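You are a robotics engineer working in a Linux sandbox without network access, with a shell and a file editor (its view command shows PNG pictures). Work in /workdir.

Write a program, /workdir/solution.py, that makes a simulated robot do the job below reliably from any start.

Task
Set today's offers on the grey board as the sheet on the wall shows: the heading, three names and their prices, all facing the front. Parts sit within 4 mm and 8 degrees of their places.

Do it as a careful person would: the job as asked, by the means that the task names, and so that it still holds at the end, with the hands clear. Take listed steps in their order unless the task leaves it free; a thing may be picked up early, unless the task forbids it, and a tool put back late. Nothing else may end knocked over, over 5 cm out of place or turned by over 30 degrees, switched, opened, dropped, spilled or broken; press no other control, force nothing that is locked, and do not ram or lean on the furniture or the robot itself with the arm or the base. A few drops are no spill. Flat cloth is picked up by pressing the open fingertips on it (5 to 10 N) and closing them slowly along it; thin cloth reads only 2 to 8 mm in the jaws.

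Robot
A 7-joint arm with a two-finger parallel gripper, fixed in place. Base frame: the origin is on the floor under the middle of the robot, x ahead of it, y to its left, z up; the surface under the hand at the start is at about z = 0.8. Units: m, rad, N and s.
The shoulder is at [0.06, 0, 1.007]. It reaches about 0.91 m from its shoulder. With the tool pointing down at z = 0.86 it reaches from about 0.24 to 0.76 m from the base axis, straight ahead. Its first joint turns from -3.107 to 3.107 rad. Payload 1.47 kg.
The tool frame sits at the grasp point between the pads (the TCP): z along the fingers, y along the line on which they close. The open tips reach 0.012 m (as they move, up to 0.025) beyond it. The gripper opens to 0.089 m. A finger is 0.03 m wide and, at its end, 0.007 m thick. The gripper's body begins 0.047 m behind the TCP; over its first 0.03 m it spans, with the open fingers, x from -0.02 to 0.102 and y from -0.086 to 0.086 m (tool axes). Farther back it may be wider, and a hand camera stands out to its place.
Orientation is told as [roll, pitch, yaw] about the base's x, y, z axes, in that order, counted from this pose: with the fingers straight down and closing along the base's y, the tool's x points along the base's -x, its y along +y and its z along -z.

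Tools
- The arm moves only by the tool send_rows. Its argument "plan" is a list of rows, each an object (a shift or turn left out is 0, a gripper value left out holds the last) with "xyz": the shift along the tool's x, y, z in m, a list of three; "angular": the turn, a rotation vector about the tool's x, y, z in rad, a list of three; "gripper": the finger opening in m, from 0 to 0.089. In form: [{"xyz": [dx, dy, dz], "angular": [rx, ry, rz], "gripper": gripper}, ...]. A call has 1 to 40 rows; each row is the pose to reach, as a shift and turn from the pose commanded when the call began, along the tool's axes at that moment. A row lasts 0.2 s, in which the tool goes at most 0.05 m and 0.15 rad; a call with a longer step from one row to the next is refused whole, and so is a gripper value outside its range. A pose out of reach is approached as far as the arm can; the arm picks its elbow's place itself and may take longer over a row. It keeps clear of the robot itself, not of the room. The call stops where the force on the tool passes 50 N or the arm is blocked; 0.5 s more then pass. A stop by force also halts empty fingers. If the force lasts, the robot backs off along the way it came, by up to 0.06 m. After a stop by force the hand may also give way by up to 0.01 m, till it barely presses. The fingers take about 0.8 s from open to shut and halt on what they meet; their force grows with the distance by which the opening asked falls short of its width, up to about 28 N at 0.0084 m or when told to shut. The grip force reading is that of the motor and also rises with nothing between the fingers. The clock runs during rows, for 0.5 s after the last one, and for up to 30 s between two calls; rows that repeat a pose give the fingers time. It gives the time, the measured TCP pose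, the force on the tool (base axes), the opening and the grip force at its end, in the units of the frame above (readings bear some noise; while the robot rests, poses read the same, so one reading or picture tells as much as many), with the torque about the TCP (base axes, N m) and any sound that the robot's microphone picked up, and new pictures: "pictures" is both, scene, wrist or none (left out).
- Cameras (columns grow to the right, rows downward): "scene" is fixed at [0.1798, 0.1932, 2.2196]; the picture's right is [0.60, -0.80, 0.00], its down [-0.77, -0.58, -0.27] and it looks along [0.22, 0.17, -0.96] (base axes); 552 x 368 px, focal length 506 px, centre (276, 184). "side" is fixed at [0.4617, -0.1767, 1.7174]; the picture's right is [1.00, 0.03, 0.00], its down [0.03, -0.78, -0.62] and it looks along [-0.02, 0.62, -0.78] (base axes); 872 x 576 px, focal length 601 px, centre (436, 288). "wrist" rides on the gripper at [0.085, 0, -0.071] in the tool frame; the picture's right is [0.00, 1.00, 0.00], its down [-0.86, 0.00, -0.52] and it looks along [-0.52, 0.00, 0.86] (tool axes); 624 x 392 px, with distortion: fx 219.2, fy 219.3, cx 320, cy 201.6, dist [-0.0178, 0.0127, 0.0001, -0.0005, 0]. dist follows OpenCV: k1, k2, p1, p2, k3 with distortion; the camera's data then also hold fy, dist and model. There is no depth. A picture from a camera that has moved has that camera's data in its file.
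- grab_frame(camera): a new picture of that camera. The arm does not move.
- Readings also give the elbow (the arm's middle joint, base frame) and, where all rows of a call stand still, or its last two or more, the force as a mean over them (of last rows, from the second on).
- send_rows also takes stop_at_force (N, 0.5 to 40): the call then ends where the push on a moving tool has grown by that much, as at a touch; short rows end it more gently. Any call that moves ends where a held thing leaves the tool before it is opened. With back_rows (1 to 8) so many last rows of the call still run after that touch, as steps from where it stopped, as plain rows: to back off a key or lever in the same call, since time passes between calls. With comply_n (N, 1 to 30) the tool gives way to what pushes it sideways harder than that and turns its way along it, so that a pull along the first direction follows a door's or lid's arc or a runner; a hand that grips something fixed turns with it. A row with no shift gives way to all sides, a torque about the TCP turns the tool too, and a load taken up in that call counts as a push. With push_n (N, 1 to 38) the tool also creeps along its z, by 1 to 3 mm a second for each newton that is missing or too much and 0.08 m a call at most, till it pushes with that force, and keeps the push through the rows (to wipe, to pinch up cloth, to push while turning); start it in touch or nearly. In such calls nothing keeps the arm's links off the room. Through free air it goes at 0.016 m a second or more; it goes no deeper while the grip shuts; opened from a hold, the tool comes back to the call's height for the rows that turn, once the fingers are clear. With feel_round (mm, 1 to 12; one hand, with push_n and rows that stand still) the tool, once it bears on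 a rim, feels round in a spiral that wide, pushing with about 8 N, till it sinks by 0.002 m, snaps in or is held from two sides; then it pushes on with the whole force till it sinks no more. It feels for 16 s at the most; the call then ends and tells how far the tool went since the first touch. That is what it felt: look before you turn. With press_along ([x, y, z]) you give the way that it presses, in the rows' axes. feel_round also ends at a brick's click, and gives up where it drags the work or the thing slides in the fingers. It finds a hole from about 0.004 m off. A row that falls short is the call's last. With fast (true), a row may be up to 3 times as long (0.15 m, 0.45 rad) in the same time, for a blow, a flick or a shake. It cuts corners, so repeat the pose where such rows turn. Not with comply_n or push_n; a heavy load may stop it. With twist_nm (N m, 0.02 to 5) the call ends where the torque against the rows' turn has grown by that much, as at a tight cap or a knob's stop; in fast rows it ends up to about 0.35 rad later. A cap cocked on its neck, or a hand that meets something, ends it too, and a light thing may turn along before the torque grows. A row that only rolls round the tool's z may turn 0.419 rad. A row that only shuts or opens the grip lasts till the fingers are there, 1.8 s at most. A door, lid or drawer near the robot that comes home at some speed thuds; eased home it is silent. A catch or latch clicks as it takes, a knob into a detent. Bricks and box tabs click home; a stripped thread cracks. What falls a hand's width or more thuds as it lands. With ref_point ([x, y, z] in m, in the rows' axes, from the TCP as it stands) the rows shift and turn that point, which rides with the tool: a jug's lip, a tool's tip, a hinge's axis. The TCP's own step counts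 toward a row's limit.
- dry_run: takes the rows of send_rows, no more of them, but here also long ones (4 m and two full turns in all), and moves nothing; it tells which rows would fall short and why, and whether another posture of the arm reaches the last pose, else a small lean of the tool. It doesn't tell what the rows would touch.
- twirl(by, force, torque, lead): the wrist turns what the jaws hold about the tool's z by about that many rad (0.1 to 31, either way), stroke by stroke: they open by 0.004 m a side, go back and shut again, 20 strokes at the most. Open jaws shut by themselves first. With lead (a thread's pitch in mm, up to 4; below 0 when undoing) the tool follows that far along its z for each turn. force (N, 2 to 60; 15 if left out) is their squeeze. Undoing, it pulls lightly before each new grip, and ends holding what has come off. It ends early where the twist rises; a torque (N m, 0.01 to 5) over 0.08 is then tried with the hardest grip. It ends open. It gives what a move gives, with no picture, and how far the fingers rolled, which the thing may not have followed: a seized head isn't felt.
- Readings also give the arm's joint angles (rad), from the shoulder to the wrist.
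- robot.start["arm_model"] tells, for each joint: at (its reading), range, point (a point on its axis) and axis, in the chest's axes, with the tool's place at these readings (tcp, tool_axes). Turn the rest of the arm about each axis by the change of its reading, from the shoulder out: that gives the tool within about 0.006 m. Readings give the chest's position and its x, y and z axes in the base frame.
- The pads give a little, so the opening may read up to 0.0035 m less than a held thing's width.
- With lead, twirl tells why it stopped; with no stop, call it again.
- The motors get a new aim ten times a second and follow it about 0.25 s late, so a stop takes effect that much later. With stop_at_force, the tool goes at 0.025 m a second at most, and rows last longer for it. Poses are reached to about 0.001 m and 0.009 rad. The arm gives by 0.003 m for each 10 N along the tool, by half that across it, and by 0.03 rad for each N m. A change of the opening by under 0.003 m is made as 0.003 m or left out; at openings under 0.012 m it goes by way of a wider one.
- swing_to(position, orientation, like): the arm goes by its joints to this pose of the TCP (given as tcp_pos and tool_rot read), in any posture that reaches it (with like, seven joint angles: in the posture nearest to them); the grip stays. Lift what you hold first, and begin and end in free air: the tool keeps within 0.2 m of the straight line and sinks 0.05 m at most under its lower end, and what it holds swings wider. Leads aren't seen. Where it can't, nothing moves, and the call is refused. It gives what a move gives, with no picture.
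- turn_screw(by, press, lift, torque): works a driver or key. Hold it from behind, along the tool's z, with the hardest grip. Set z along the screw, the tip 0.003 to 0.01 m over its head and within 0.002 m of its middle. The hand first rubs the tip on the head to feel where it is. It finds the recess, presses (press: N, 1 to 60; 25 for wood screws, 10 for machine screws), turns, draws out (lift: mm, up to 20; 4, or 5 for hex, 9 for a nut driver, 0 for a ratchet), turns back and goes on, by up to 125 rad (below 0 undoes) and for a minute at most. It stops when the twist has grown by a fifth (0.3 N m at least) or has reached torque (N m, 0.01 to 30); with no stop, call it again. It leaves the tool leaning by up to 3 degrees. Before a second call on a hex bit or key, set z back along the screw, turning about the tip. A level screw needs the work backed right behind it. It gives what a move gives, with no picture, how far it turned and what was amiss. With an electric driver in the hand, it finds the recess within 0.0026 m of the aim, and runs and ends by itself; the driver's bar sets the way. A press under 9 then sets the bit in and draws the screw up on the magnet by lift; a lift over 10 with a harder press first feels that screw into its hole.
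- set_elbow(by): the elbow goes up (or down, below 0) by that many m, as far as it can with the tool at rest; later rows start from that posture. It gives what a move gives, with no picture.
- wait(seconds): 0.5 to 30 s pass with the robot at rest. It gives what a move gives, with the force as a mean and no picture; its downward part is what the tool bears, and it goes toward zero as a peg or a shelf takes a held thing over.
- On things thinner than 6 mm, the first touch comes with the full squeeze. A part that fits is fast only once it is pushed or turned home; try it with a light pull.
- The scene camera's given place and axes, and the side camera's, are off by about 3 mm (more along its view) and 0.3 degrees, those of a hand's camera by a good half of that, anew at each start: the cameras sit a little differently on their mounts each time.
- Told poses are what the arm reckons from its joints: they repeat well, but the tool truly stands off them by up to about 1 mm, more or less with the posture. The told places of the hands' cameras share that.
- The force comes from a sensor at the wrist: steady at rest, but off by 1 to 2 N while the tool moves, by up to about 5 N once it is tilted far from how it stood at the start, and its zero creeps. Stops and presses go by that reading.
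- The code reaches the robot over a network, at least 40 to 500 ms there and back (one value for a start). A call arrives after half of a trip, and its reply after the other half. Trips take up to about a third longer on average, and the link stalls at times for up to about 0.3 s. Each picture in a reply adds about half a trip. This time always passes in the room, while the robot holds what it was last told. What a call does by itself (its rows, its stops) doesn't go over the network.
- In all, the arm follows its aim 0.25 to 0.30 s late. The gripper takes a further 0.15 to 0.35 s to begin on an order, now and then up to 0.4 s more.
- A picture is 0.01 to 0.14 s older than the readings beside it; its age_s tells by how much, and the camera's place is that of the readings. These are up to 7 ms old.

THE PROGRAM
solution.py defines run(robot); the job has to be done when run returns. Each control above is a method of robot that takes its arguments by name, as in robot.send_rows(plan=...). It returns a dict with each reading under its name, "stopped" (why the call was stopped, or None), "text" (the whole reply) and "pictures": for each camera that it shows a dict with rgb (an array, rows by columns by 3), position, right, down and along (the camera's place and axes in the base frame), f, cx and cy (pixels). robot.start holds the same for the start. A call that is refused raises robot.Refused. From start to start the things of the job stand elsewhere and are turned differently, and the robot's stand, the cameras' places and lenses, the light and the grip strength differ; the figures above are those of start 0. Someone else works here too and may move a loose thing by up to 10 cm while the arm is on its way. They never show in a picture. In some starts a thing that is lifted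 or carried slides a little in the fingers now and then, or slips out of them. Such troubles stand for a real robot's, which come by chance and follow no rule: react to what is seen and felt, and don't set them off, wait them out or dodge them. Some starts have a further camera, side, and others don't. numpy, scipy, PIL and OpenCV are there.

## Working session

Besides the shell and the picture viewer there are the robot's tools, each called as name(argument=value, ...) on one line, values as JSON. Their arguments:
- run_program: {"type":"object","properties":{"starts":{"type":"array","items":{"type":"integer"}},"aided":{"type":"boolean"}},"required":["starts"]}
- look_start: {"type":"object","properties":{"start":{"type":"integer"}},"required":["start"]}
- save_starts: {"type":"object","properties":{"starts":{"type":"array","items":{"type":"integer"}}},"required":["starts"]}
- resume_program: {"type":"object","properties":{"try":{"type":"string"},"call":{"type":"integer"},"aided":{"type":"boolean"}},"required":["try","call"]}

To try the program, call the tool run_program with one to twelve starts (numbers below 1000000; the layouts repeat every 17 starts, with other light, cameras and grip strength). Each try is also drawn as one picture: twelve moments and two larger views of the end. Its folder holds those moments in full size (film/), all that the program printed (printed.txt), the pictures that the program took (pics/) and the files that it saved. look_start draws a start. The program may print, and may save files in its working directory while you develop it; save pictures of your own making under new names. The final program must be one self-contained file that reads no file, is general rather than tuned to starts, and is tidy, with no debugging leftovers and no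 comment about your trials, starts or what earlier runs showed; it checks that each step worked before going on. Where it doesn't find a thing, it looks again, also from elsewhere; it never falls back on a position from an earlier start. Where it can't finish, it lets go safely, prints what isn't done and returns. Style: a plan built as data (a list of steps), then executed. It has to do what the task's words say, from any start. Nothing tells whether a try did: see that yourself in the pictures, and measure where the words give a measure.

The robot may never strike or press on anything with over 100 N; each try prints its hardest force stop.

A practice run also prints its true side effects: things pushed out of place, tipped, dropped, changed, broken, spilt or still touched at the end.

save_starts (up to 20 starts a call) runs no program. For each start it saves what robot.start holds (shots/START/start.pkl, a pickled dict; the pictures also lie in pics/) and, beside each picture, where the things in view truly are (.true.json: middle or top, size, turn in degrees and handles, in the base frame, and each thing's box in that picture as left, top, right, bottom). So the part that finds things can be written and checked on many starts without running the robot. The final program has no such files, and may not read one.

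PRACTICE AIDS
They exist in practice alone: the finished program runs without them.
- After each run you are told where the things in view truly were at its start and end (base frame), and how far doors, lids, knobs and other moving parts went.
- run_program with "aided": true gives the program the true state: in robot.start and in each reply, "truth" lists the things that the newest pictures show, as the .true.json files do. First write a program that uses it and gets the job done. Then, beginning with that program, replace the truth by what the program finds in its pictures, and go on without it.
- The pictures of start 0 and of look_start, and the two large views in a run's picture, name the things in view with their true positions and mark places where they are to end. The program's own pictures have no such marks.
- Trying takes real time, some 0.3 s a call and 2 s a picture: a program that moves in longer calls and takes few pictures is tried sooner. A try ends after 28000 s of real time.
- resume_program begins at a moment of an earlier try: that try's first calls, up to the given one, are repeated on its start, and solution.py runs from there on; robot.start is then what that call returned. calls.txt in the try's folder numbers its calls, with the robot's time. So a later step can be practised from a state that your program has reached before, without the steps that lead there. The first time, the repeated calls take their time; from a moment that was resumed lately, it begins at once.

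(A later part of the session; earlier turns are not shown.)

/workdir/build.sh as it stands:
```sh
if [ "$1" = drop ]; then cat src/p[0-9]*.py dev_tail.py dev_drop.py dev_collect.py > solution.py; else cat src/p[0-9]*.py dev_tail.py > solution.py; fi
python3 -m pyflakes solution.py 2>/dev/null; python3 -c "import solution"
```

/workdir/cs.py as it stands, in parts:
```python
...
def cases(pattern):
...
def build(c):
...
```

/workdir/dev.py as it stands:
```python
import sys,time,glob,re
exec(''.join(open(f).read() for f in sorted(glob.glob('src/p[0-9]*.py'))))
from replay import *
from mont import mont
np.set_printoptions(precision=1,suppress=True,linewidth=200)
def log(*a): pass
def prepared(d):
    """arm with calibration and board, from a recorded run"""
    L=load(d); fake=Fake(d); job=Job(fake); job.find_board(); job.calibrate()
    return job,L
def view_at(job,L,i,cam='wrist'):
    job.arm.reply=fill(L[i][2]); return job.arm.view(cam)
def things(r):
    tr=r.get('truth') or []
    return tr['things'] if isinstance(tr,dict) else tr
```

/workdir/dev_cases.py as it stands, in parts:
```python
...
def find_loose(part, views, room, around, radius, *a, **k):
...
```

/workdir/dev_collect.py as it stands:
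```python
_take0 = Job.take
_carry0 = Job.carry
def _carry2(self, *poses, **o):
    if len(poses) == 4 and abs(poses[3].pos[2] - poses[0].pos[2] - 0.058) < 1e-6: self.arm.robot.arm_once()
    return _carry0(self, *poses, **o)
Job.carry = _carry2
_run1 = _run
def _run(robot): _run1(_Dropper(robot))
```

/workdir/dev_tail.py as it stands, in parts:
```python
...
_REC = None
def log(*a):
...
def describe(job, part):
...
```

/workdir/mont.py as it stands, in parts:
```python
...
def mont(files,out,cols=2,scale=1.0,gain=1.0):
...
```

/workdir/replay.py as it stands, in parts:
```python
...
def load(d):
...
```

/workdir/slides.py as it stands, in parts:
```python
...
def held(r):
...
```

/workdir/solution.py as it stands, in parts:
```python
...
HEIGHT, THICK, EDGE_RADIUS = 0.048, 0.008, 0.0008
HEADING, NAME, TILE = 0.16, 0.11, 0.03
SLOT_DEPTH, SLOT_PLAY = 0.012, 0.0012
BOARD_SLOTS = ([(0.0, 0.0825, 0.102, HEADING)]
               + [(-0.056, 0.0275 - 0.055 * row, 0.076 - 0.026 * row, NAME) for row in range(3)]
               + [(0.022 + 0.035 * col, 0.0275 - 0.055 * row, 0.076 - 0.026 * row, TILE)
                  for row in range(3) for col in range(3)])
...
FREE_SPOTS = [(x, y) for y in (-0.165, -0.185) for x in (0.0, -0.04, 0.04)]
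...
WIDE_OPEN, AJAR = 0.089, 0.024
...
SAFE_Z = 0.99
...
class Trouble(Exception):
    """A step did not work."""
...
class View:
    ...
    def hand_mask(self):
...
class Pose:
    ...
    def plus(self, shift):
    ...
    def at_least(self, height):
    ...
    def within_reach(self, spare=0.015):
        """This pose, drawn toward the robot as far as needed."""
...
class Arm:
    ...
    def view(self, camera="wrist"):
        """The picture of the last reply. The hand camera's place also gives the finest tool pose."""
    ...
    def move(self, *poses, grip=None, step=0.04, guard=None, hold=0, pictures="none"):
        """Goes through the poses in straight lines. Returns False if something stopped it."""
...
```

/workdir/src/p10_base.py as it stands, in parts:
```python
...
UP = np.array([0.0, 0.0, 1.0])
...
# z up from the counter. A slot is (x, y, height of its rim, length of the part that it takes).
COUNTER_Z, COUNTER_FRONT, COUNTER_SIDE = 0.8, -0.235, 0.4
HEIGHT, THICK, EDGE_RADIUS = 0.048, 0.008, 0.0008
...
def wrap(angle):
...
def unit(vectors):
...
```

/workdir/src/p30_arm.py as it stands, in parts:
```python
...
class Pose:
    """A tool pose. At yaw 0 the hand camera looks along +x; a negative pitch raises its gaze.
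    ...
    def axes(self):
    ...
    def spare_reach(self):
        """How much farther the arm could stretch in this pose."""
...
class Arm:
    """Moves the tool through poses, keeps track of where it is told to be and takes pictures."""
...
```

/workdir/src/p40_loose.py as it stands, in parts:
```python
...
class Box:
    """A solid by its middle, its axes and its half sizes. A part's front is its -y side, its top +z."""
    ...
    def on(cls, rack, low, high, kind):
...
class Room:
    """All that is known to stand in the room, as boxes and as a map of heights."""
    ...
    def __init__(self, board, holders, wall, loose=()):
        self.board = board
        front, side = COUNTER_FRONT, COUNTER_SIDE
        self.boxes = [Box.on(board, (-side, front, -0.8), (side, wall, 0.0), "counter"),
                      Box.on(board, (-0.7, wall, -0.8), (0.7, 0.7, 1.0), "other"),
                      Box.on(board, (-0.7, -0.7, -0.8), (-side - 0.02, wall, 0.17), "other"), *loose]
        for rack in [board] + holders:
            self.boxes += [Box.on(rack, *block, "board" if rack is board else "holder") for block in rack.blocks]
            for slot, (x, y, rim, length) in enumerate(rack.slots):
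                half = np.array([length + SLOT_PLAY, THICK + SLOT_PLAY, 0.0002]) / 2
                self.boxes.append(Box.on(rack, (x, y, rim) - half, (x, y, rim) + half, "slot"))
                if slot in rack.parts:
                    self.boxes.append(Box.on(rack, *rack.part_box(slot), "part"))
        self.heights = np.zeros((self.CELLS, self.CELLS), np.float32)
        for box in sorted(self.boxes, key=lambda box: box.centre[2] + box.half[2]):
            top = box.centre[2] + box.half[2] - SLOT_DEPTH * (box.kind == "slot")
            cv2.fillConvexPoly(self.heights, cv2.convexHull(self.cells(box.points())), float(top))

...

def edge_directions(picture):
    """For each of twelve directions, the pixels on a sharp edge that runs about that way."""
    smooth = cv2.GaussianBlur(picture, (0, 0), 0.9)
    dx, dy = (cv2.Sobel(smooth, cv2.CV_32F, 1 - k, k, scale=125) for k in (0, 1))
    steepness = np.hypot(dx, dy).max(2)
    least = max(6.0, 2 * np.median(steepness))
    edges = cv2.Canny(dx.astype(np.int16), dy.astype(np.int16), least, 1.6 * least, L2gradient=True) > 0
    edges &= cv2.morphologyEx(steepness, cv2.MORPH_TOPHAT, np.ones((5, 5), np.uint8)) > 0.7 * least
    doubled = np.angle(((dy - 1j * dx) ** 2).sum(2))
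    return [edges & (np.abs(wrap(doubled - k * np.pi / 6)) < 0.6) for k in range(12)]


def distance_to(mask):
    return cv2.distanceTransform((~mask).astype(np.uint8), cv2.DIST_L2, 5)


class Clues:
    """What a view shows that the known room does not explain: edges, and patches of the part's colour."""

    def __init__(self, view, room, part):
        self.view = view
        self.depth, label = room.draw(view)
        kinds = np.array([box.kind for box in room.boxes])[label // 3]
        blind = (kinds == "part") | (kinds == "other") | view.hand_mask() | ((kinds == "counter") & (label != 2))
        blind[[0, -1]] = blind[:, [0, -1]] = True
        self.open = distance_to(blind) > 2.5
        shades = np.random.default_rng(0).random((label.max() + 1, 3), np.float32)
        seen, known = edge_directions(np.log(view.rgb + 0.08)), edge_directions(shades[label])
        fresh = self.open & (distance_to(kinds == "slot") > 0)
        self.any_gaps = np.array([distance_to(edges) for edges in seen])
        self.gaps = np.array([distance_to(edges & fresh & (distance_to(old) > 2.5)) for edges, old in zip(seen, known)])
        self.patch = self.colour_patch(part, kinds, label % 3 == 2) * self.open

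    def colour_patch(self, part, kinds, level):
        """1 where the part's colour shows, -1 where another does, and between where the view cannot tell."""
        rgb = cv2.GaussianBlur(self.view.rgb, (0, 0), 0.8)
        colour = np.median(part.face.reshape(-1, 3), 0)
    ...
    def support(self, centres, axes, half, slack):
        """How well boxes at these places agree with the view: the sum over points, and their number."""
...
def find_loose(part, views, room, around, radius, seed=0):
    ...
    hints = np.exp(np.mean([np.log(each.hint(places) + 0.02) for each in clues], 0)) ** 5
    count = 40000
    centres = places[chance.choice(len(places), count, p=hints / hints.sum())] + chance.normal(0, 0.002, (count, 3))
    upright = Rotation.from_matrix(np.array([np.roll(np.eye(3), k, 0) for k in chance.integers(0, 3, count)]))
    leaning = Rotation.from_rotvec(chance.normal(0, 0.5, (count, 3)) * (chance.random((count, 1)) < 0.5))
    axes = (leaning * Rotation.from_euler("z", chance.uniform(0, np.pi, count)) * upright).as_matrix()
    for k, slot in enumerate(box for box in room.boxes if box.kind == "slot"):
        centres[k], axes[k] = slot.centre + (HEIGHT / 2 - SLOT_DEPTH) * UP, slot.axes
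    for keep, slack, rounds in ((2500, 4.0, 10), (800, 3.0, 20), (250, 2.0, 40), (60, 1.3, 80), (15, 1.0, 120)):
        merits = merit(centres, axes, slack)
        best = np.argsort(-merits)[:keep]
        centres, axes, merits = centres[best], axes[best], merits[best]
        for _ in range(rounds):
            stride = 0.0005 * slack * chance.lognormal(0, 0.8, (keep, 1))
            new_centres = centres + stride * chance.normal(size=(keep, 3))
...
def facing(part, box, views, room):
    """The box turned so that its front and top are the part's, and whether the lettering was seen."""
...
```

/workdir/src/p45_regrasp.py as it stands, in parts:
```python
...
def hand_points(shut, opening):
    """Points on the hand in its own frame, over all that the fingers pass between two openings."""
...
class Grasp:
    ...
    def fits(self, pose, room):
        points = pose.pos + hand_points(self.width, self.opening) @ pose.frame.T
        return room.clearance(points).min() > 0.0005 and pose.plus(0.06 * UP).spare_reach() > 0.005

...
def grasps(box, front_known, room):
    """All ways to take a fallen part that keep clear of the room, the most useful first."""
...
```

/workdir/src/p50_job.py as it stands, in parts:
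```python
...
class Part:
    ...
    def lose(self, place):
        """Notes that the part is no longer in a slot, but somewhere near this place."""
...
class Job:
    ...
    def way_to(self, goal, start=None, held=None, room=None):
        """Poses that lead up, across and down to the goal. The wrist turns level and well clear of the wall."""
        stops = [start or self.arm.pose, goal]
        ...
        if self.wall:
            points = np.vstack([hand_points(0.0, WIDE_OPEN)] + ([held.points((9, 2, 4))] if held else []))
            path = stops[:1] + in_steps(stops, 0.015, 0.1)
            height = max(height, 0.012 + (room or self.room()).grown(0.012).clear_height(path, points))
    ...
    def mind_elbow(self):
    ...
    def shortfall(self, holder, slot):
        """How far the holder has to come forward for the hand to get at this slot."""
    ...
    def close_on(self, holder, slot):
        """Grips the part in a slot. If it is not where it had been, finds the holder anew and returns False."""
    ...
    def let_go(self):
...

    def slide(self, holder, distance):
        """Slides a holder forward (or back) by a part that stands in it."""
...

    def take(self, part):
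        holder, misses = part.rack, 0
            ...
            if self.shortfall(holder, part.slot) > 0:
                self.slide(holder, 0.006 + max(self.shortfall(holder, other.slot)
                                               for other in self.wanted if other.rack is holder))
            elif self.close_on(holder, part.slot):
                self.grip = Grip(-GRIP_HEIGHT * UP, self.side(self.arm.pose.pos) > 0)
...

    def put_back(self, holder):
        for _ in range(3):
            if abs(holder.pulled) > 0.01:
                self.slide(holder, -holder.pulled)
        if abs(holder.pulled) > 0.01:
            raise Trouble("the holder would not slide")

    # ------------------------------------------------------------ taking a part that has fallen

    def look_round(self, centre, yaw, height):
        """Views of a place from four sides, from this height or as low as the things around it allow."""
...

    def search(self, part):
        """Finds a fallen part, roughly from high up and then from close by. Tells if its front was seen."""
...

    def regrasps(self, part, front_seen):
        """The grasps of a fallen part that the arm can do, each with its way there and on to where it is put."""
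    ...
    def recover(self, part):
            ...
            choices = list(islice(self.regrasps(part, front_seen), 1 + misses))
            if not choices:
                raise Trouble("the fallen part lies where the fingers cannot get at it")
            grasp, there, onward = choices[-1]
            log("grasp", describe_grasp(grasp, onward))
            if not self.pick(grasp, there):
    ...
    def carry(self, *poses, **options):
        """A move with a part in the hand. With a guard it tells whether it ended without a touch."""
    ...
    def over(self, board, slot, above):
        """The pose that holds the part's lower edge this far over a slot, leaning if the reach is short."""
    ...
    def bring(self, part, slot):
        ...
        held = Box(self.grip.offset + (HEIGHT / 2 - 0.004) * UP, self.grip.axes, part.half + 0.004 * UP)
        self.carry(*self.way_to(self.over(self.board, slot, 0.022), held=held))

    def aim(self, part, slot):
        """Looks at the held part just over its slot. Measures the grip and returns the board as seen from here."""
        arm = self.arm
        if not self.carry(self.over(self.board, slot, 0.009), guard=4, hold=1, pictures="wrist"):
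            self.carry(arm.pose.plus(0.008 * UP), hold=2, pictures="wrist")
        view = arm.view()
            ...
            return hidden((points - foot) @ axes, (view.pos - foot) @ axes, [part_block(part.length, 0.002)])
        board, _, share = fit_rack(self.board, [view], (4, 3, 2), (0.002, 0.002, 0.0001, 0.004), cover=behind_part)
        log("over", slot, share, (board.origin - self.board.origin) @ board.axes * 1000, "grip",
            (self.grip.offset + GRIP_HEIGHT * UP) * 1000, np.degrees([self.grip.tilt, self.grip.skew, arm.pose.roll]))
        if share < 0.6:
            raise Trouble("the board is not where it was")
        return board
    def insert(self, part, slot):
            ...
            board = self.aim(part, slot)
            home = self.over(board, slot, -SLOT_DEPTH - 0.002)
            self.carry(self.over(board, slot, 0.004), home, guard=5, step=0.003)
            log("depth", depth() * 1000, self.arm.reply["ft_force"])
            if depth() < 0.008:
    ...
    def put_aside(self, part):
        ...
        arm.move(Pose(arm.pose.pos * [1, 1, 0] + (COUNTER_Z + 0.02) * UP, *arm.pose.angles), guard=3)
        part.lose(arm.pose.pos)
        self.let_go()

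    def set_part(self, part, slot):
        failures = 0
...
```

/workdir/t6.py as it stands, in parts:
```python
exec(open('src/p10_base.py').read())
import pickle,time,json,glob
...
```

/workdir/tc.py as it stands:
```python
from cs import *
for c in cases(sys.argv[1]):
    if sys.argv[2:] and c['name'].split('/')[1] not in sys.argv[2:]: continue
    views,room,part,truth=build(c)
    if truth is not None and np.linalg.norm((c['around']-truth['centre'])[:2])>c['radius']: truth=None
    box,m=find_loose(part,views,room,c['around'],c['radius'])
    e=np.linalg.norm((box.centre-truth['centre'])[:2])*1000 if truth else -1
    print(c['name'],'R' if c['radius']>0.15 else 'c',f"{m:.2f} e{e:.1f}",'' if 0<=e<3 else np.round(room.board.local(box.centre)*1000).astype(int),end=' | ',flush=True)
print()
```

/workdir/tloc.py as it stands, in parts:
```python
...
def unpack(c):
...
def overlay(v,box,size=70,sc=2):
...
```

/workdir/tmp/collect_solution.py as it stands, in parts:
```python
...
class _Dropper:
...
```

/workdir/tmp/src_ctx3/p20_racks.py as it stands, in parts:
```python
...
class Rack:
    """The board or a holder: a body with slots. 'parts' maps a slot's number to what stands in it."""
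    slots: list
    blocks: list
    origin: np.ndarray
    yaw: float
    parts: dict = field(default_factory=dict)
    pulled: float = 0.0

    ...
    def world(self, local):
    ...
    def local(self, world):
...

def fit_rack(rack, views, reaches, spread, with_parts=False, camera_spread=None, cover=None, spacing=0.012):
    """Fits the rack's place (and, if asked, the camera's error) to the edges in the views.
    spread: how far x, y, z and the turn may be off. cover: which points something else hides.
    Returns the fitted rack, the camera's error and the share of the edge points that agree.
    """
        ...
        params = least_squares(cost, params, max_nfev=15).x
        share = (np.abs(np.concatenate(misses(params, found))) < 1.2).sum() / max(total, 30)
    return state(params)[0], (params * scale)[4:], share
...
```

View /workdir/tmp/a.png

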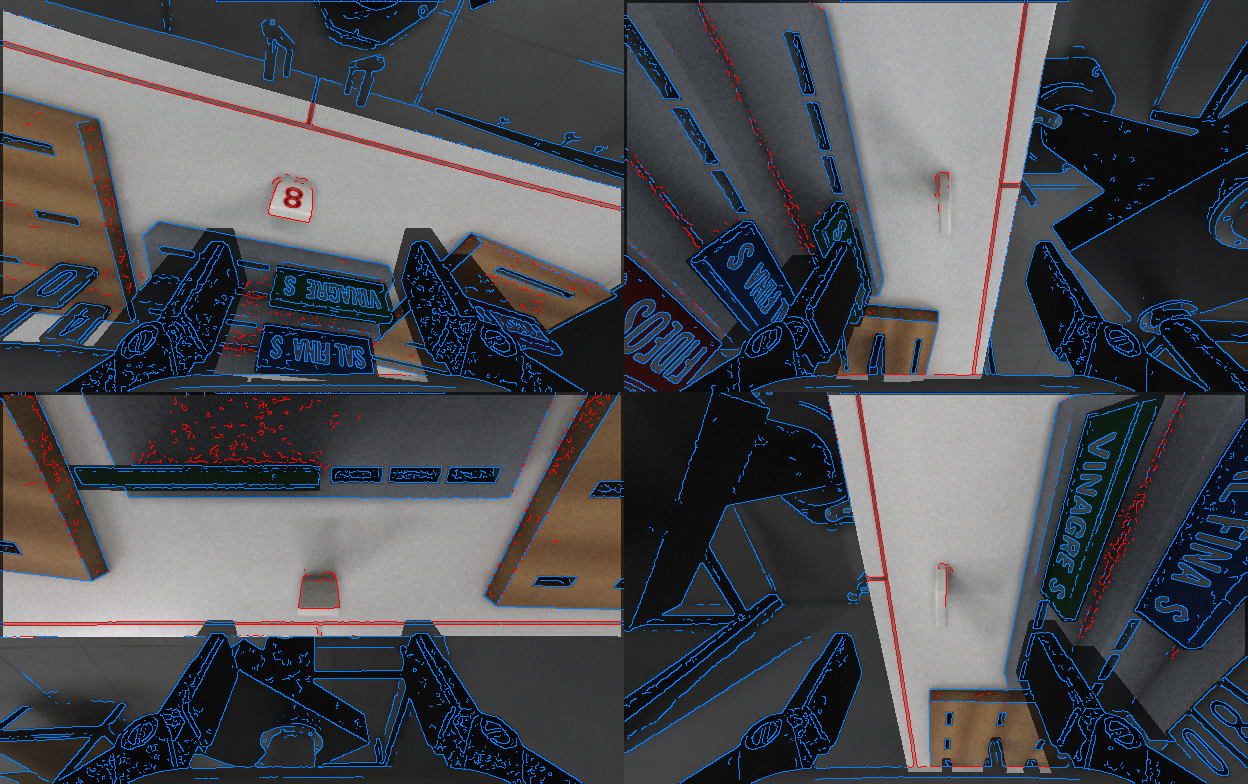

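```bash
cd /workdir && cat > ed.py <<'E'
def sub(path, old, new, count=1):
    s=open(path).read(); assert old in s, (path, old); open(path,'w').write(s.replace(old,new,count))
def between(path, a, b, new):
    s=open(path).read(); i=s.index(a); j=s.index(b,i); open(path,'w').write(s[:i]+new+s[j:])
E
python3 - <<'E'
from ed import *
between('src/p40_loose.py','def edge_directions(picture):','def distance_to','''def edge_directions(picture):
    """For each of twelve directions, the pixels on a sharp edge that runs about that way."""
    opponent = unit(np.array([[1, 1, 1], [1, 0, -1], [1, -2, 1]], np.float32))
    smooth = cv2.GaussianBlur(picture @ opponent.T, (0, 0), 0.9)
    dx, dy = (cv2.Sobel(smooth, cv2.CV_32F, 1 - k, k, scale=125) for k in (0, 1))
    light, steepness = smooth[..., 0], np.hypot(dx, dy)
    bands = np.array_split(np.argsort(light.ravel()), 10)
    levels = [light.ravel()[band].mean() for band in bands]
    grains = np.minimum.accumulate([np.percentile(steepness.reshape(-1, 3)[band], 30, axis=0) for band in bands])
    least = np.dstack([np.interp(light, levels, np.maximum(3.5 * grain, 8.0)) for grain in grains.T])
    dx, dy, steepness = dx / least, dy / least, (steepness / least).max(2).astype(np.float32)
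    edges = cv2.Canny((100 * dx).astype(np.int16), (100 * dy).astype(np.int16), 100, 150, L2gradient=True) > 0
    edges &= cv2.morphologyEx(steepness, cv2.MORPH_TOPHAT, np.ones((5, 5), np.uint8)) > 0.7
    doubled = np.angle(((dy - 1j * dx) ** 2).sum(2))
    return [edges & (np.abs(wrap(doubled - k * np.pi / 6)) < 0.6) for k in range(12)]


''')
sub('src/p40_loose.py','''        self.boxes = [Box.on(board, (-side, front, -0.8), (side, wall, 0.0), "counter"),
''','''        self.boxes = [Box.on(board, (-side, front + DOOR_EDGE, -0.8), (side, wall, 0.0), "counter"),
                      Box.on(board, (-side, front, -0.8), (side, front + DOOR_EDGE, 0.0), "other"),
''')
sub('src/p10_base.py','COUNTER_Z, COUNTER_FRONT, COUNTER_SIDE = 0.8, -0.235, 0.4','COUNTER_Z, COUNTER_FRONT, COUNTER_SIDE, DOOR_EDGE = 0.8, -0.235, 0.4, 0.021')
import sys; sys.argv=['x']
from cs import *
for c in cases('runs/012_start2'):
    if c['name'].endswith('/142'):
        views,room,part,truth=build(c); ims=[]
        for v in views:
            k=Clues(v,room,part); im=np.clip(v.rgb[...,::-1]*170,0,255).astype(np.uint8)
            im[~k.open]//=3; im[k.any_gaps.min(0)==0]=(255,128,0); im[k.gaps.min(0)==0]=(0,0,255); ims.append(im)
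        mont(ims,'tmp/a.png',2)
E
```

```text
(no output)
```

View /workdir/tmp/a.png

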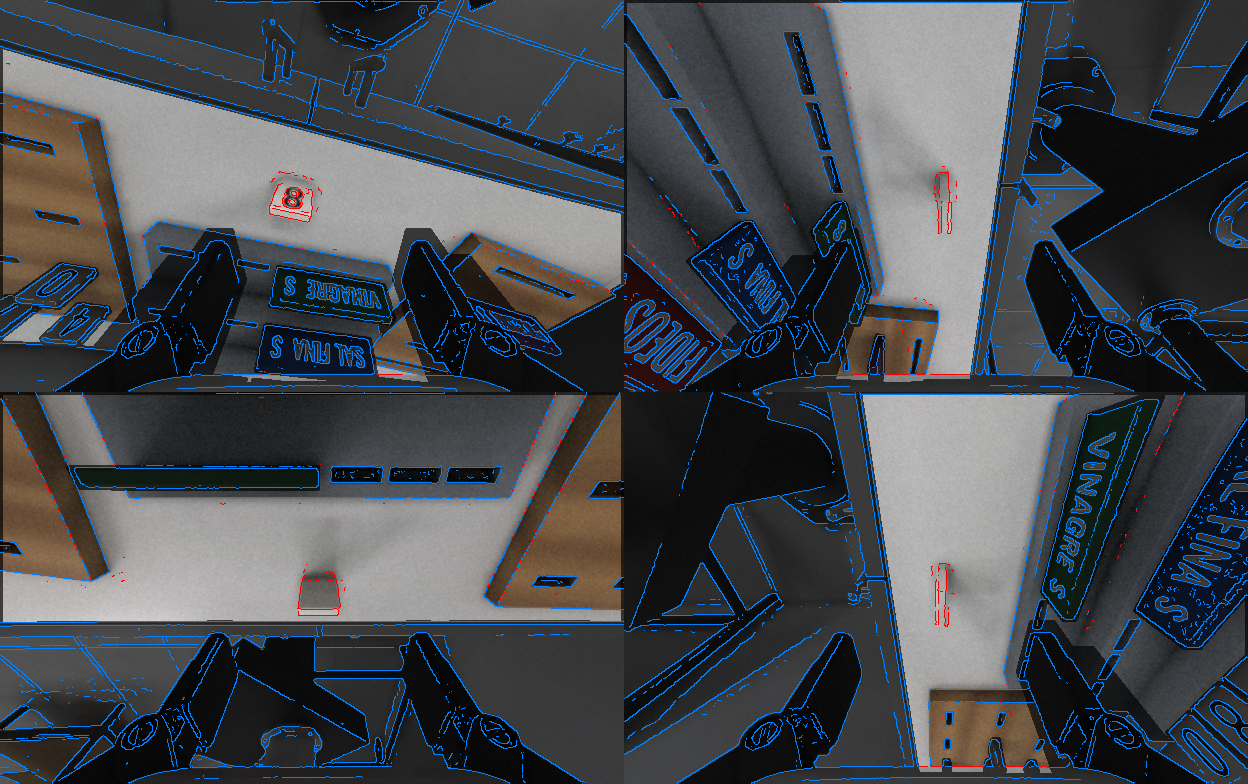

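```bash
cd /workdir && export OMP_NUM_THREADS=1 OPENBLAS_NUM_THREADS=1; cat > told.py <<'E'
from tloc import *
cases=pickle.load(open('tmp/cases.pkl','rb')); found=pickle.load(open('tmp/found0.pkl','rb'))
for k,c in enumerate(cases):
    if c['name'] not in found: continue
    views,board,holders,part=unpack(c)
    loose=[Box(*found[o['name']]) for o in cases[:k] if o['name'].split('/')[0]==c['name'].split('/')[0] and o['name'] in found]
    room=Room(board,holders,c['wall'],loose); around=np.mean([v.pos for v in views],0)*[1,1,0]+0.8*UP
    box,m=find_loose(part,views,room,around,0.2)
    e=np.linalg.norm(box.centre-found[c['name']][0])*1000
    print(c['name'],f"{m:.2f} e{e:.1f}",end=' | ',flush=True)
E
(timeout 570 python3 tc.py 'runs/012_start[02]' > tmp/o1.txt & timeout 570 python3 told.py > tmp/o2.txt & wait); cat tmp/o1.txt; echo; cat tmp/o2.txt
```

```text
012.0/94 R 0.58 e1.4  | 012.0/98 c 0.79 e0.6  | 012.0/113 c 0.35 e1.0  | 012.0/129 c 0.22 e1.1  | 012.0/172 R 0.59 e0.5  | 012.0/176 c 0.76 e0.1  | 012.0/191 c 0.34 e0.5  | 012.0/207 c 0.19 e1.2  | 012.0/211 R 0.28 e1.8  | 012.0/215 c 0.24 e0.5  | 012.0/219 R 0.38 e0.7  | 012.0/223 c 0.22 e0.9  | 012.0/227 R 0.28 e1.3  | 012.0/231 c 0.26 e1.6  | 012.2/54 R 0.61 e0.5  | 012.2/58 c 0.67 e0.3  | 012.2/80 R 0.52 e1.3  | 012.2/84 c 0.61 e0.5  | 012.2/124 R 0.35 e0.9  | 012.2/128 c 0.45 e0.7  | 012.2/142 c 0.29 e1.0  | 012.2/146 R 0.36 e0.9  | 012.2/150 c 0.32 e1.2  | 012.2/154 R 0.28 e1.9  | 012.2/158 c 0.35 e1.5  | 012.2/164 R 0.32 e0.8  | 012.2/168 c 0.30 e0.7  | 012.2/172 R 0.26 e-1.0 [-383 -173   28] | 012.2/176 c 0.00 e-1.0 [-212 -233   15] | 012.2/182 R 0.24 e-1.0 [404  36  15] | 012.2/186 c 0.00 e-1.0 [ 275 -240   14] | 012.2/193 R 0.34 e1.4  | 012.2/197 c 0.24 e1.3  | 012.2/201 R 0.35 e1.6  | 012.2/205 c 0.33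 e1.4  | 012.2/209 R 0.32 e2.7  | 012.2/213 c 0.31 e0.9  | 012.2/219 R 0.37 e0.7  | 012.2/223 c 0.32 e0.9  | 012.2/227 R 0.26 e-1.0 [-383 -190   26] | 012.2/231 c 0.00 e-1.0 [ 92 -83  36] | 012.2/235 R 0.27 e-1.0 [383  94  28] | 012.2/239 c 0.00 e-1.0 [ 257 -231   15] | 

0/6 0.41 e0.9 | 0/9 0.70 e0.9 | 1/8 0.76 e0.5 | 1/11 0.51 e1.3 | 10/7 0.68 e0.4 | 13/10 0.56 e4.0 | 16/4 0.46 e2.7 | 16/5 0.32 e4.3 | 16/6 0.48 e0.6 | 16/9 0.43 e2.1 | 2/3 0.80 e0.5 | 2/4 0.65 e0.9 | 2/8 0.44 e0.8 | 3/4 0.29 e0.7 | 3/6 0.62 e1.2 | 3/8 0.64 e1.2 | 3/10 0.47 e1.2 | 4/0 0.50 e1.0 | 4/2 0.51 e0.7 | 4/5 0.22 e0.5 | 4/9 0.37 e0.9 | 4/10 0.51 e1.5 | 4/11 0.39 e0.9 | 5/7 0.31 e0.5 | 5/9 0.67 e1.2 | 6/0 0.49 e1.4 | 6/4 0.41 e1.4 | 8/2 0.06 e160.2 | 8/5 0.58 e0.1 | 8/6 0.70 e0.7 | 8/8 0.50 e0.7 | 9/0 0.47 e1.3 | 9/3 0.50 e0.8 | 9/4 0.60 e1.3 | 9/6 0.42 e0.8 | 9/7 0.54 e1.4 | 9/9 0.69 e0.3 | 9/10 0.69 e1.5 | 
```

```bash
cd /workdir && export OMP_NUM_THREADS=1; python3 - <<'E'
import sys; sys.argv=['x']
from cs import *
from tloc import unpack
ims=[]
def edge_crop(v,room,part,box,size=50,sc=3):
    k=Clues(v,room,part); w=copy.copy(v); w.rgb=v.rgb.copy(); w.rgb[~k.open]*=0.4; w.rgb[k.any_gaps.min(0)==0]=(0,0.6,1.5); w.rgb[k.gaps.min(0)==0]=(0,1.4,0)
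    return overlay(w,box,size,sc)
for c in cases('runs/012_start0'):
    if c['name'].endswith('/207'):
        views,room,part,truth=build(c); box,m=find_loose(part,views,room,c['around'],c['radius'])
        ims+=[overlay(v,replace(box,half=box.half*0),50,3) for v in views]+[edge_crop(v,room,part,box) for v in views]
C=pickle.load(open('tmp/cases.pkl','rb')); found=pickle.load(open('tmp/found0.pkl','rb'))
c=[c for c in C if c['name']=='8/2'][0]; views,board,holders,part=unpack(c); room=Room(board,holders,c['wall']); box=Box(*found['8/2'])
ims+=[edge_crop(v,room,part,box,75,2) for v in views]
print([Clues(v,room,part).support(box.centre[None],box.axes[None],box.half,1.0) for v in views])
mont(ims,'tmp/a.png',4)
E
```

```text
[(array([9.6]), array([20])), (array([7.8]), array([22])), (array([2.1]), array([24])), (array([2.5]), array([12]))]
```

View /workdir/tmp/a.png

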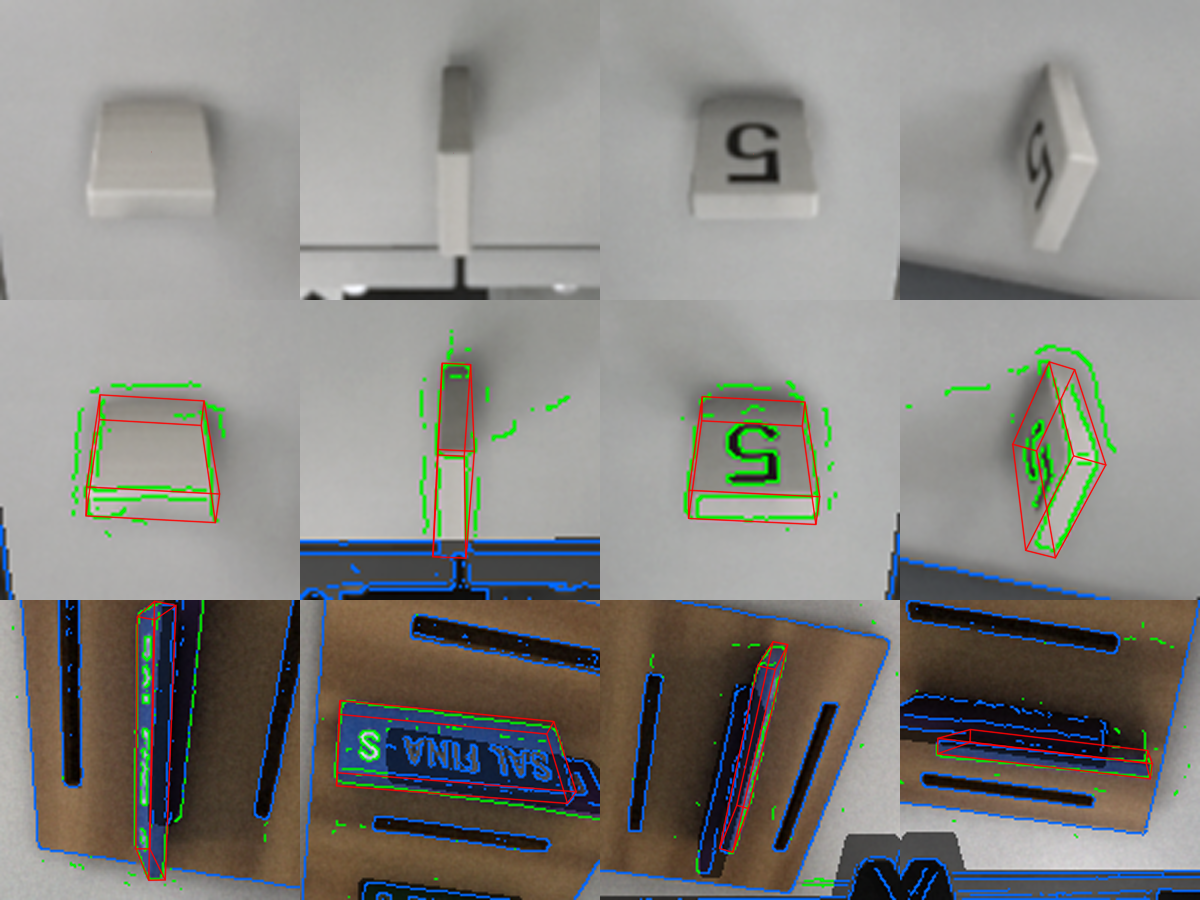

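```bash
cd /workdir && export OMP_NUM_THREADS=1; python3 - <<'E'
from ed import *
sub('src/p40_loose.py','''    for keep, slack, rounds in''','''    if part.box:
        centres[-100:], axes[-100:] = part.box.centre + chance.normal(0, 0.001, (100, 3)), part.box.axes
    for keep, slack, rounds in''')
E
cat > tstuck.py <<'E'
from tloc import *
cases=pickle.load(open('tmp/cases.pkl','rb')); found=pickle.load(open('tmp/found0.pkl','rb'))
for c in cases:
    if c['name'] not in ('16/5','4/9','9/6','8/2'): continue
    views,board,holders,part=unpack(c); room=Room(board,holders,c['wall']); box=Box(*found[c['name']])
    if c['name']=='8/2':
        around=np.mean([v.pos for v in views],0)*[1,1,0]+0.8*UP
        print([round(find_loose(part,views,room,around,0.2,s)[1],2) for s in range(1,6)]); continue
    print(c['name'],board.local(box.centre)*1000,np.degrees(np.arctan2(*(board.axes.T@box.axes[:,0])[1::-1])),'holder',board.local(holders[1].origin)*1000,np.degrees(holders[1].yaw-board.yaw),'parts',list(board.parts),'spare',Pose(box.centre+0.085*UP,0).spare_reach()*1000)
    for sh in (0.02,0.035):
        h=[holders[0],replace(holders[1],origin=holders[1].origin+sh*board.axes[:,0])]
        g=next(grasps(box,True,Room(board,h,c['wall'])),None); print('  shift',sh,g and (g.width,g.margin,np.degrees(g.pose.angles)))
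    sr=Pose.spare_reach; Pose.spare_reach=lambda s:1
    g=next(grasps(box,True,room),None); Pose.spare_reach=sr; print('  no reach limit',g and (g.width,g.margin,np.degrees(g.pose.angles),g.pose.spare_reach()*1000))
E
python3 tstuck.py
```

```text
16/5 [143.4 -15.5   4.5] -170.1204458759324 holder [258.9  19.4  -0.4] 6.462501107101479 parts [np.int64(0), np.int64(1), np.int64(2), np.int64(3)] spare 161.80249296614946
  shift 0.02 (np.float64(0.048), 0.004, array([-35. ,   2.4,   7.9]))
  shift 0.035 (np.float64(0.048), 0.004, array([-35. ,   2.4,   7.9]))
  no reach limit None
4/9 [139.6 -52.6   4.6] -172.26346874124613 holder [ 257.5 -126.9   -0.5] -10.546399330122185 parts [np.int64(1), np.int64(3), np.int64(4), np.int64(6), np.int64(7), np.int64(8)] spare 112.20864382658735
  shift 0.02 (np.float64(0.048), 0.004, array([-217.3,   -0.3,   -8.7]))
  shift 0.035 (np.float64(0.048), 0.004, array([-217.3,   -0.3,   -8.7]))
  no reach limit None
[np.float64(0.35), np.float64(0.02), np.float64(0.04), np.float64(0.34), np.float64(0.04)]
9/6 [94.8 44.8 80.8] -1.9276139871038194 holder [266.3 -47.9  -0.3] -0.885055009396049 parts [np.int64(1), np.int64(2), np.int64(5)] spare -2.670481917345091
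  shift 0.02 None
  shift 0.035 None
  no reach limit (np.float64(0.03), 0.001, array([-137. ,    4.3,   -0.7]), np.float64(11.227105670628902))
```

```bash
cd /workdir && export OMP_NUM_THREADS=1; python3 - <<'E'
from ed import *
J='src/p50_job.py'
sub('src/p40_loose.py','''        blind = (kinds == "part") | (kinds == "other") | view.hand_mask() | ((kinds == "counter") & (label != 2))
        blind[[0, -1]]''','''        patch = self.colour_patch(part, kinds, label % 3 == 2)
        screened = (distance_to(patch > 0) < 5) & (part.length > TILE)
        blind = ((kinds == "part") & ~screened) | (kinds == "other") | ((kinds == "counter") & (label != 2))
        blind |= view.hand_mask()
        blind[[0, -1]]''')
sub('src/p40_loose.py','''        self.patch = self.colour_patch(part, kinds, label % 3 == 2) * self.open''','''        self.patch = patch * self.open''')
sub('src/p45_regrasp.py','pose.plus(0.06 * UP).spare_reach() > 0.005','pose.spare_reach() > 0.004')
sub('src/p20_racks.py','''    """The board or a holder: a body with slots. 'parts' maps a slot's number to what stands in it."""''',
'''    """The board or a holder: a body with slots.

    'parts' maps a slot's number to what stands in it, 'slid' is how far the robot has slid it.
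    """''')
sub('src/p20_racks.py','''    pulled: float = 0.0''','''    slid: np.ndarray = field(default_factory=lambda: np.zeros(3))''')
sub('src/p20_racks.py','''def fit_rack(rack, views, reaches, spread, with_parts=False, camera_spread=None, cover=None, spacing=0.012):''',
'''def fit_rack(rack, views, reaches, spread, with_parts=False, camera_spread=None, cover=None, spacing=0.012, few=30):''')
sub('src/p20_racks.py','''    Returns the fitted rack, the camera's error and the share of the edge points that agree.''',
'''    Returns the fitted rack, the camera's error and the share of the edge points (or of 'few') that agree.''')
sub('src/p20_racks.py','max(total, 30)','max(total, few)')

between(J,'    def slide(self, holder, distance):','    def take(self, part):','''    def slide(self, holder, shift):
        """Slides a holder over the counter by a part that stands in it."""
        ends = [holder, replace(holder, origin=holder.origin + shift)]
        handle = min(holder.parts, key=lambda slot: (max(self.shortfall(end, slot) for end in ends),
                                                     abs(holder.slots[slot][0]), abs(holder.slots[slot][1])))
        if self.close_on(holder, handle):
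            start = self.arm.pose
            self.arm.move(start.plus(shift), guard=15)
            moved = (self.arm.pose.pos - start.pos) * [1, 1, 0]
            holder.origin, holder.slid = holder.origin + moved, holder.slid + moved
            log("slid", holder.slid @ self.board.axes * 1000, self.arm.reply["stopped"])
            self.let_go()

''')
sub(J,'''                self.slide(holder, 0.006 + max(self.shortfall(holder, other.slot)
                                               for other in self.wanted if other.rack is holder))
''','''                pull = max(self.shortfall(holder, other.slot) for other in self.wanted if other.rack is holder)
                self.slide(holder, -(pull + 0.006) * self.board.axes[:, 1])
''')
between(J,'    def put_back(self, holder):','    # ------------------------------------------------------------ taking a part that has','''    def put_back(self, holder):
        for _ in range(3):
            if np.linalg.norm(holder.slid) > 0.01:
                self.slide(holder, -holder.slid)
        if np.linalg.norm(holder.slid) > 0.01:
            raise Trouble("the holder would not slide")

''')
sub(J,'''            points = np.vstack([hand_points(0.0, WIDE_OPEN)] + ([held.points((9, 2, 4))] if held else []))
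''','''            points = hand_points(0.0, WIDE_OPEN)
            if held:
                width = 2 * np.abs(held.axes[1]) @ held.half
                points = np.vstack([hand_points(width, width), held.points((9, 2, 4))])
''')
between(J,'    def search(self, part):','    def regrasps(self','''    def spot(self, part, place, seed):
        """Looks for a fallen part from high over a place."""
        views = self.look_round(place, self.board.yaw, 0.26)
        for holder in self.holders:
            fitted, _, share = fit_rack(holder, views, (5, 3, 2), (0.002, 0.002, 0.0001, 0.01), with_parts=True)
            if share > 0.6:
                holder.origin, holder.yaw = fitted.origin, fitted.yaw
        part.box, merit = find_loose(part, views, self.room(part), place, 0.2, seed)
        log("rough", merit, describe(self, part))

    def search(self, part):
        """Looks for a fallen part till close views bear out where it was thought. Tells if its front was seen."""
        places = [part.place, part.place, self.board.world([*FREE_SPOTS[0], 0]), self.board.origin]
        places += [holder.origin for holder in self.holders]
        self.arm.move(self.arm.pose.at_least(SAFE_Z).within_reach(0.005))
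        for count in range(9):
            self.mind_elbow()
            if not part.box and not places:
                break
            if not part.box:
                self.spot(part, places.pop(0), count)
            thought, room = part.box, self.room(part)
            level = thought.axes[:, np.abs(thought.axes[2]).argmin()]
            views = self.look_round(thought.centre, np.arctan2(level[1], level[0]) + 0.35, 0.15)
            part.box, merit = find_loose(part, views, room, thought.centre, 0.04 + part.length / 2, count)
            log("close", merit, describe(self, part))
            if merit < 0.12:
                part.box = None
            elif np.linalg.norm(part.box.centre - thought.centre) < 0.01:
                part.box, front_seen = facing(part, part.box, views, room)
                log("facing", front_seen, describe(self, part))
                return front_seen
        raise Trouble("the fallen part was not found")

    def make_room(self, part):
        """Slides the holder next to a fallen part a little away from the board."""
        side = self.side(part.box.centre)
        outward = side * self.board.axes[:, 0]
        holder = next(holder for holder in self.holders if self.side(holder.origin) == side)
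        if holder.slid @ outward > 0.03 or abs(self.board.local(part.box.centre)[0]) > 0.2:
            raise Trouble("the fallen part lies where the fingers cannot get at it")
        self.slide(holder, 0.02 * outward)

''')
sub(J,'''            if not choices:
                raise Trouble("the fallen part lies where the fingers cannot get at it")
''','''            if not choices:
                self.make_room(part)
                continue
''')
sub(J,'''        self.carry(*self.way_to(self.over(self.board, slot, 0.022), held=held))
''','''        self.carry(*self.way_to(self.over(self.board, slot, 0.022), held=held)[:-1])
''')
sub(J,'''        """Looks at the held part just over its slot. Measures the grip and returns the board as seen from here."""
        arm = self.arm
        if not self.carry(self.over(self.board, slot, 0.009), guard=4, hold=1, pictures="wrist"):
''','''        """Looks at the held part over its slot. Measures the grip and returns the board as seen from here."""
        arm, (x, y) = self.arm, BOARD_SLOTS[slot][:2]
        pose = self.over(self.board, slot, 0.009)
        if any(BOARD_SLOTS[other][1] == y and (BOARD_SLOTS[other][0] > x) == self.grip.reverse
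               for other in self.board.parts):
            pose = pose.plus(0.038 * UP + 0.018 * self.board.axes[:, 1]).within_reach(0.003)
            self.carry(arm.pose.at_least(pose.pos[2]).within_reach(0.003))
        if not self.carry(pose, guard=4, hold=1, pictures="wrist"):
''')
sub(J,'''        board, _, share = fit_rack(self.board, [view], (4, 3, 2), (0.002, 0.002, 0.0001, 0.004), cover=behind_part)
''','''        board, _, share = fit_rack(self.board, [view], (4, 3, 2), (0.002, 0.002, 0.0001, 0.004),
                                   cover=behind_part, few=6)
''')
sub(J,'if share < 0.6:\n            raise Trouble("the board is not where it was")','if share < 0.5:\n            raise Trouble("the board is not where it was")')
sub(J,'''            home = self.over(board, slot, -SLOT_DEPTH - 0.002)
            self.carry(self.over(board, slot, 0.004), home, guard=5, step=0.003)
''','''            ready, home = self.over(board, slot, 0.004), self.over(board, slot, -SLOT_DEPTH - 0.002)
            self.carry(ready.at_least(self.arm.pose.pos[2] - 0.005), ready, home, guard=5, step=0.003)
''')
sub(J,'''        part.lose(arm.pose.pos)
        self.let_go()
''','''        part.lose(arm.pose.pos)
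        part.box = Box(part.place + HEIGHT / 2 * UP, self.board.axes, part.half)
        self.let_go()
''')
sub('build.sh','dev_drop.py dev_collect.py >','dev_drop.py dev_collect.py dev_cases.py >')
sub('build.sh','dev_tail.py > solution.py; fi','dev_tail.py dev_cases.py > solution.py; fi')
E
sh build.sh drop; python3 tstuck.py 2>&1 | tail -5; python3 tplan.py 9/6 8/5 4/0 6/0
```

```text
[np.float64(0.49), np.float64(0.48), np.float64(0.49), np.float64(0.49), np.float64(0.47)]
9/6 [94.8 44.8 80.8] -1.9276139871038194 holder [266.3 -47.9  -0.3] -0.885055009396049 parts [np.int64(1), np.int64(2), np.int64(5)] spare -2.670481917345091
  shift 0.02 (np.float64(0.03), 0.001, array([-137. ,    4.3,   -0.7]))
  shift 0.035 (np.float64(0.03), 0.001, array([-137. ,    4.3,   -0.7]))
  no reach limit (np.float64(0.03), 0.001, array([-137. ,    4.3,   -0.7]), np.float64(11.227105670628902))
4/0 [  2  83 119] up[0.1 0.  1. ]: | w8 m4 r0 p-5 done 0s
6/0 [-106   80  125] up[0. 0. 1.]: | w8 m4 r0 p-2 done 0s
8/5 [103  43  80] up[-0. -1.  0.]: | w30 m1 r-2 p-37 >p52 | w8 m4 r0 p-0 done 2s
9/6 [95 45 81] up[ 0.1 -1.  -0. ]: | w30 m1 r4 p-1 >p-0 | w30 m4 r-0 p53 >p-37 | w8 m4 r0 p-0 done 3s
```

```bash
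cd /workdir && python3 - <<'E'
import json,glob,re
t=json.load(open(glob.glob('shots/0/**/*scene*.true.json',recursive=True)[0])); 
print([k for k in t] if isinstance(t,dict) else '')
for x in (t['things'] if isinstance(t,dict) else t)[-2:]: print(x)
big=[]
for f in glob.glob('runs/*/log.txt'):
    for l in open(f):
        m=re.match(r'\[\d+\] hover \d+ (\S+) \[(.*)\]',l)
        if m and (float(m[1])<0.7 or max(abs(float(v)) for v in m[2].split())>5): big.append((f[5:-8],l.strip()))
print(big)
E
sed -i 's/^_DROP_P = .*/_DROP_P = 0.3/' dev_drop.py; sh build.sh drop
```

```text
['time_s', 'things']
{'name': 'name plate holder', 'centre': [0.263, 0.572, 0.809], 'size': [0.19, 0.25, 0.018], 'yaw': -44.0, 'tilt': 0, 'foot_top_z': [0.8, 0.818], 'box': [151, 174, 220, 270]}
{'name': 'offers board', 'centre': [0.468, 0.398, 0.851], 'size': [0.24, 0.191, 0.102], 'yaw': -45.0, 'tilt': 0, 'foot_top_z': [0.8, 0.902], 'box': [233, 154, 328, 236]}
[('009_start7', '[37] hover 2 0.640 [-0.243 -0.509 -0.012]'), ('010_start9', '[26] hover 2 0.620 [-0.024  0.012  0.002]')]
```

```bash
cd /workdir && python3 - <<'E'
from ed import *
sub('dev_collect.py','def _run(robot): _run1(_Dropper(robot))','''class _Enough(BaseException): pass
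_look0 = Arm.look
def _look(s, *a, **k):
    if len(_REC.log) > 650: raise _Enough()
    return _look0(s, *a, **k)
Arm.look = _look
def _run(robot):
    try: _run1(_Dropper(robot))
    except _Enough: print('cut off by the test harness')''')
E
sh build.sh drop; cat > summ.py <<'E'
import sys,glob,re
for d in sorted(glob.glob(sys.argv[1])):
    out=[]
    for l in open(d+'/log.txt'):
        m=re.match(r'\[(\d+)\] (\w+) ?(.*)',l)
        if not m: continue
        i,k,r=m.groups()
        e=re.search(r'err \[(.*?)\]',r); e=f"e{sum(float(v)**2 for v in e[1].split()[:2])**.5:.0f}" if e else ''
        if k=='TESTDROP': test=i
        elif k=='DROP': out.append(f"\n  [{i}]{'drop' if 'test' in r else 'SLIP'}")
        elif k=='rough': out.append(f"R{r[1:4]}{e}{re.sub(' +',' ',re.search(r'at (.*?]) up (.*?])',r)[0][3:])}")
        elif k=='close': out.append(f"c{r[1:4]}{e}")
        elif k=='facing': out[-1]+='F' if r.startswith('True') else 'f'
        elif k=='grasp': out.append('<'+re.sub(r' up (\[.*\]|None)','',r)+'>')
        elif k=='pick' and not r.startswith('[0. 0. 0.]'): out.append('TOUCH'+r.split(']')[0])
        elif k in('TROUBLE','look','grip'): out.append(f"\n  [{i}]{k} {r}")
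        elif k=='felt': out.append('felt')
        elif k=='over' and float(r.split()[1])<0.8: out.append(f"[{i}]share{r.split()[1]}")
        elif k=='final': out.append('\n  final min '+str(min(float(v) for v in r.strip('[] \n').split())))
    print(d[5:],i,' '.join(out))
E
```

```text
(no output)
```

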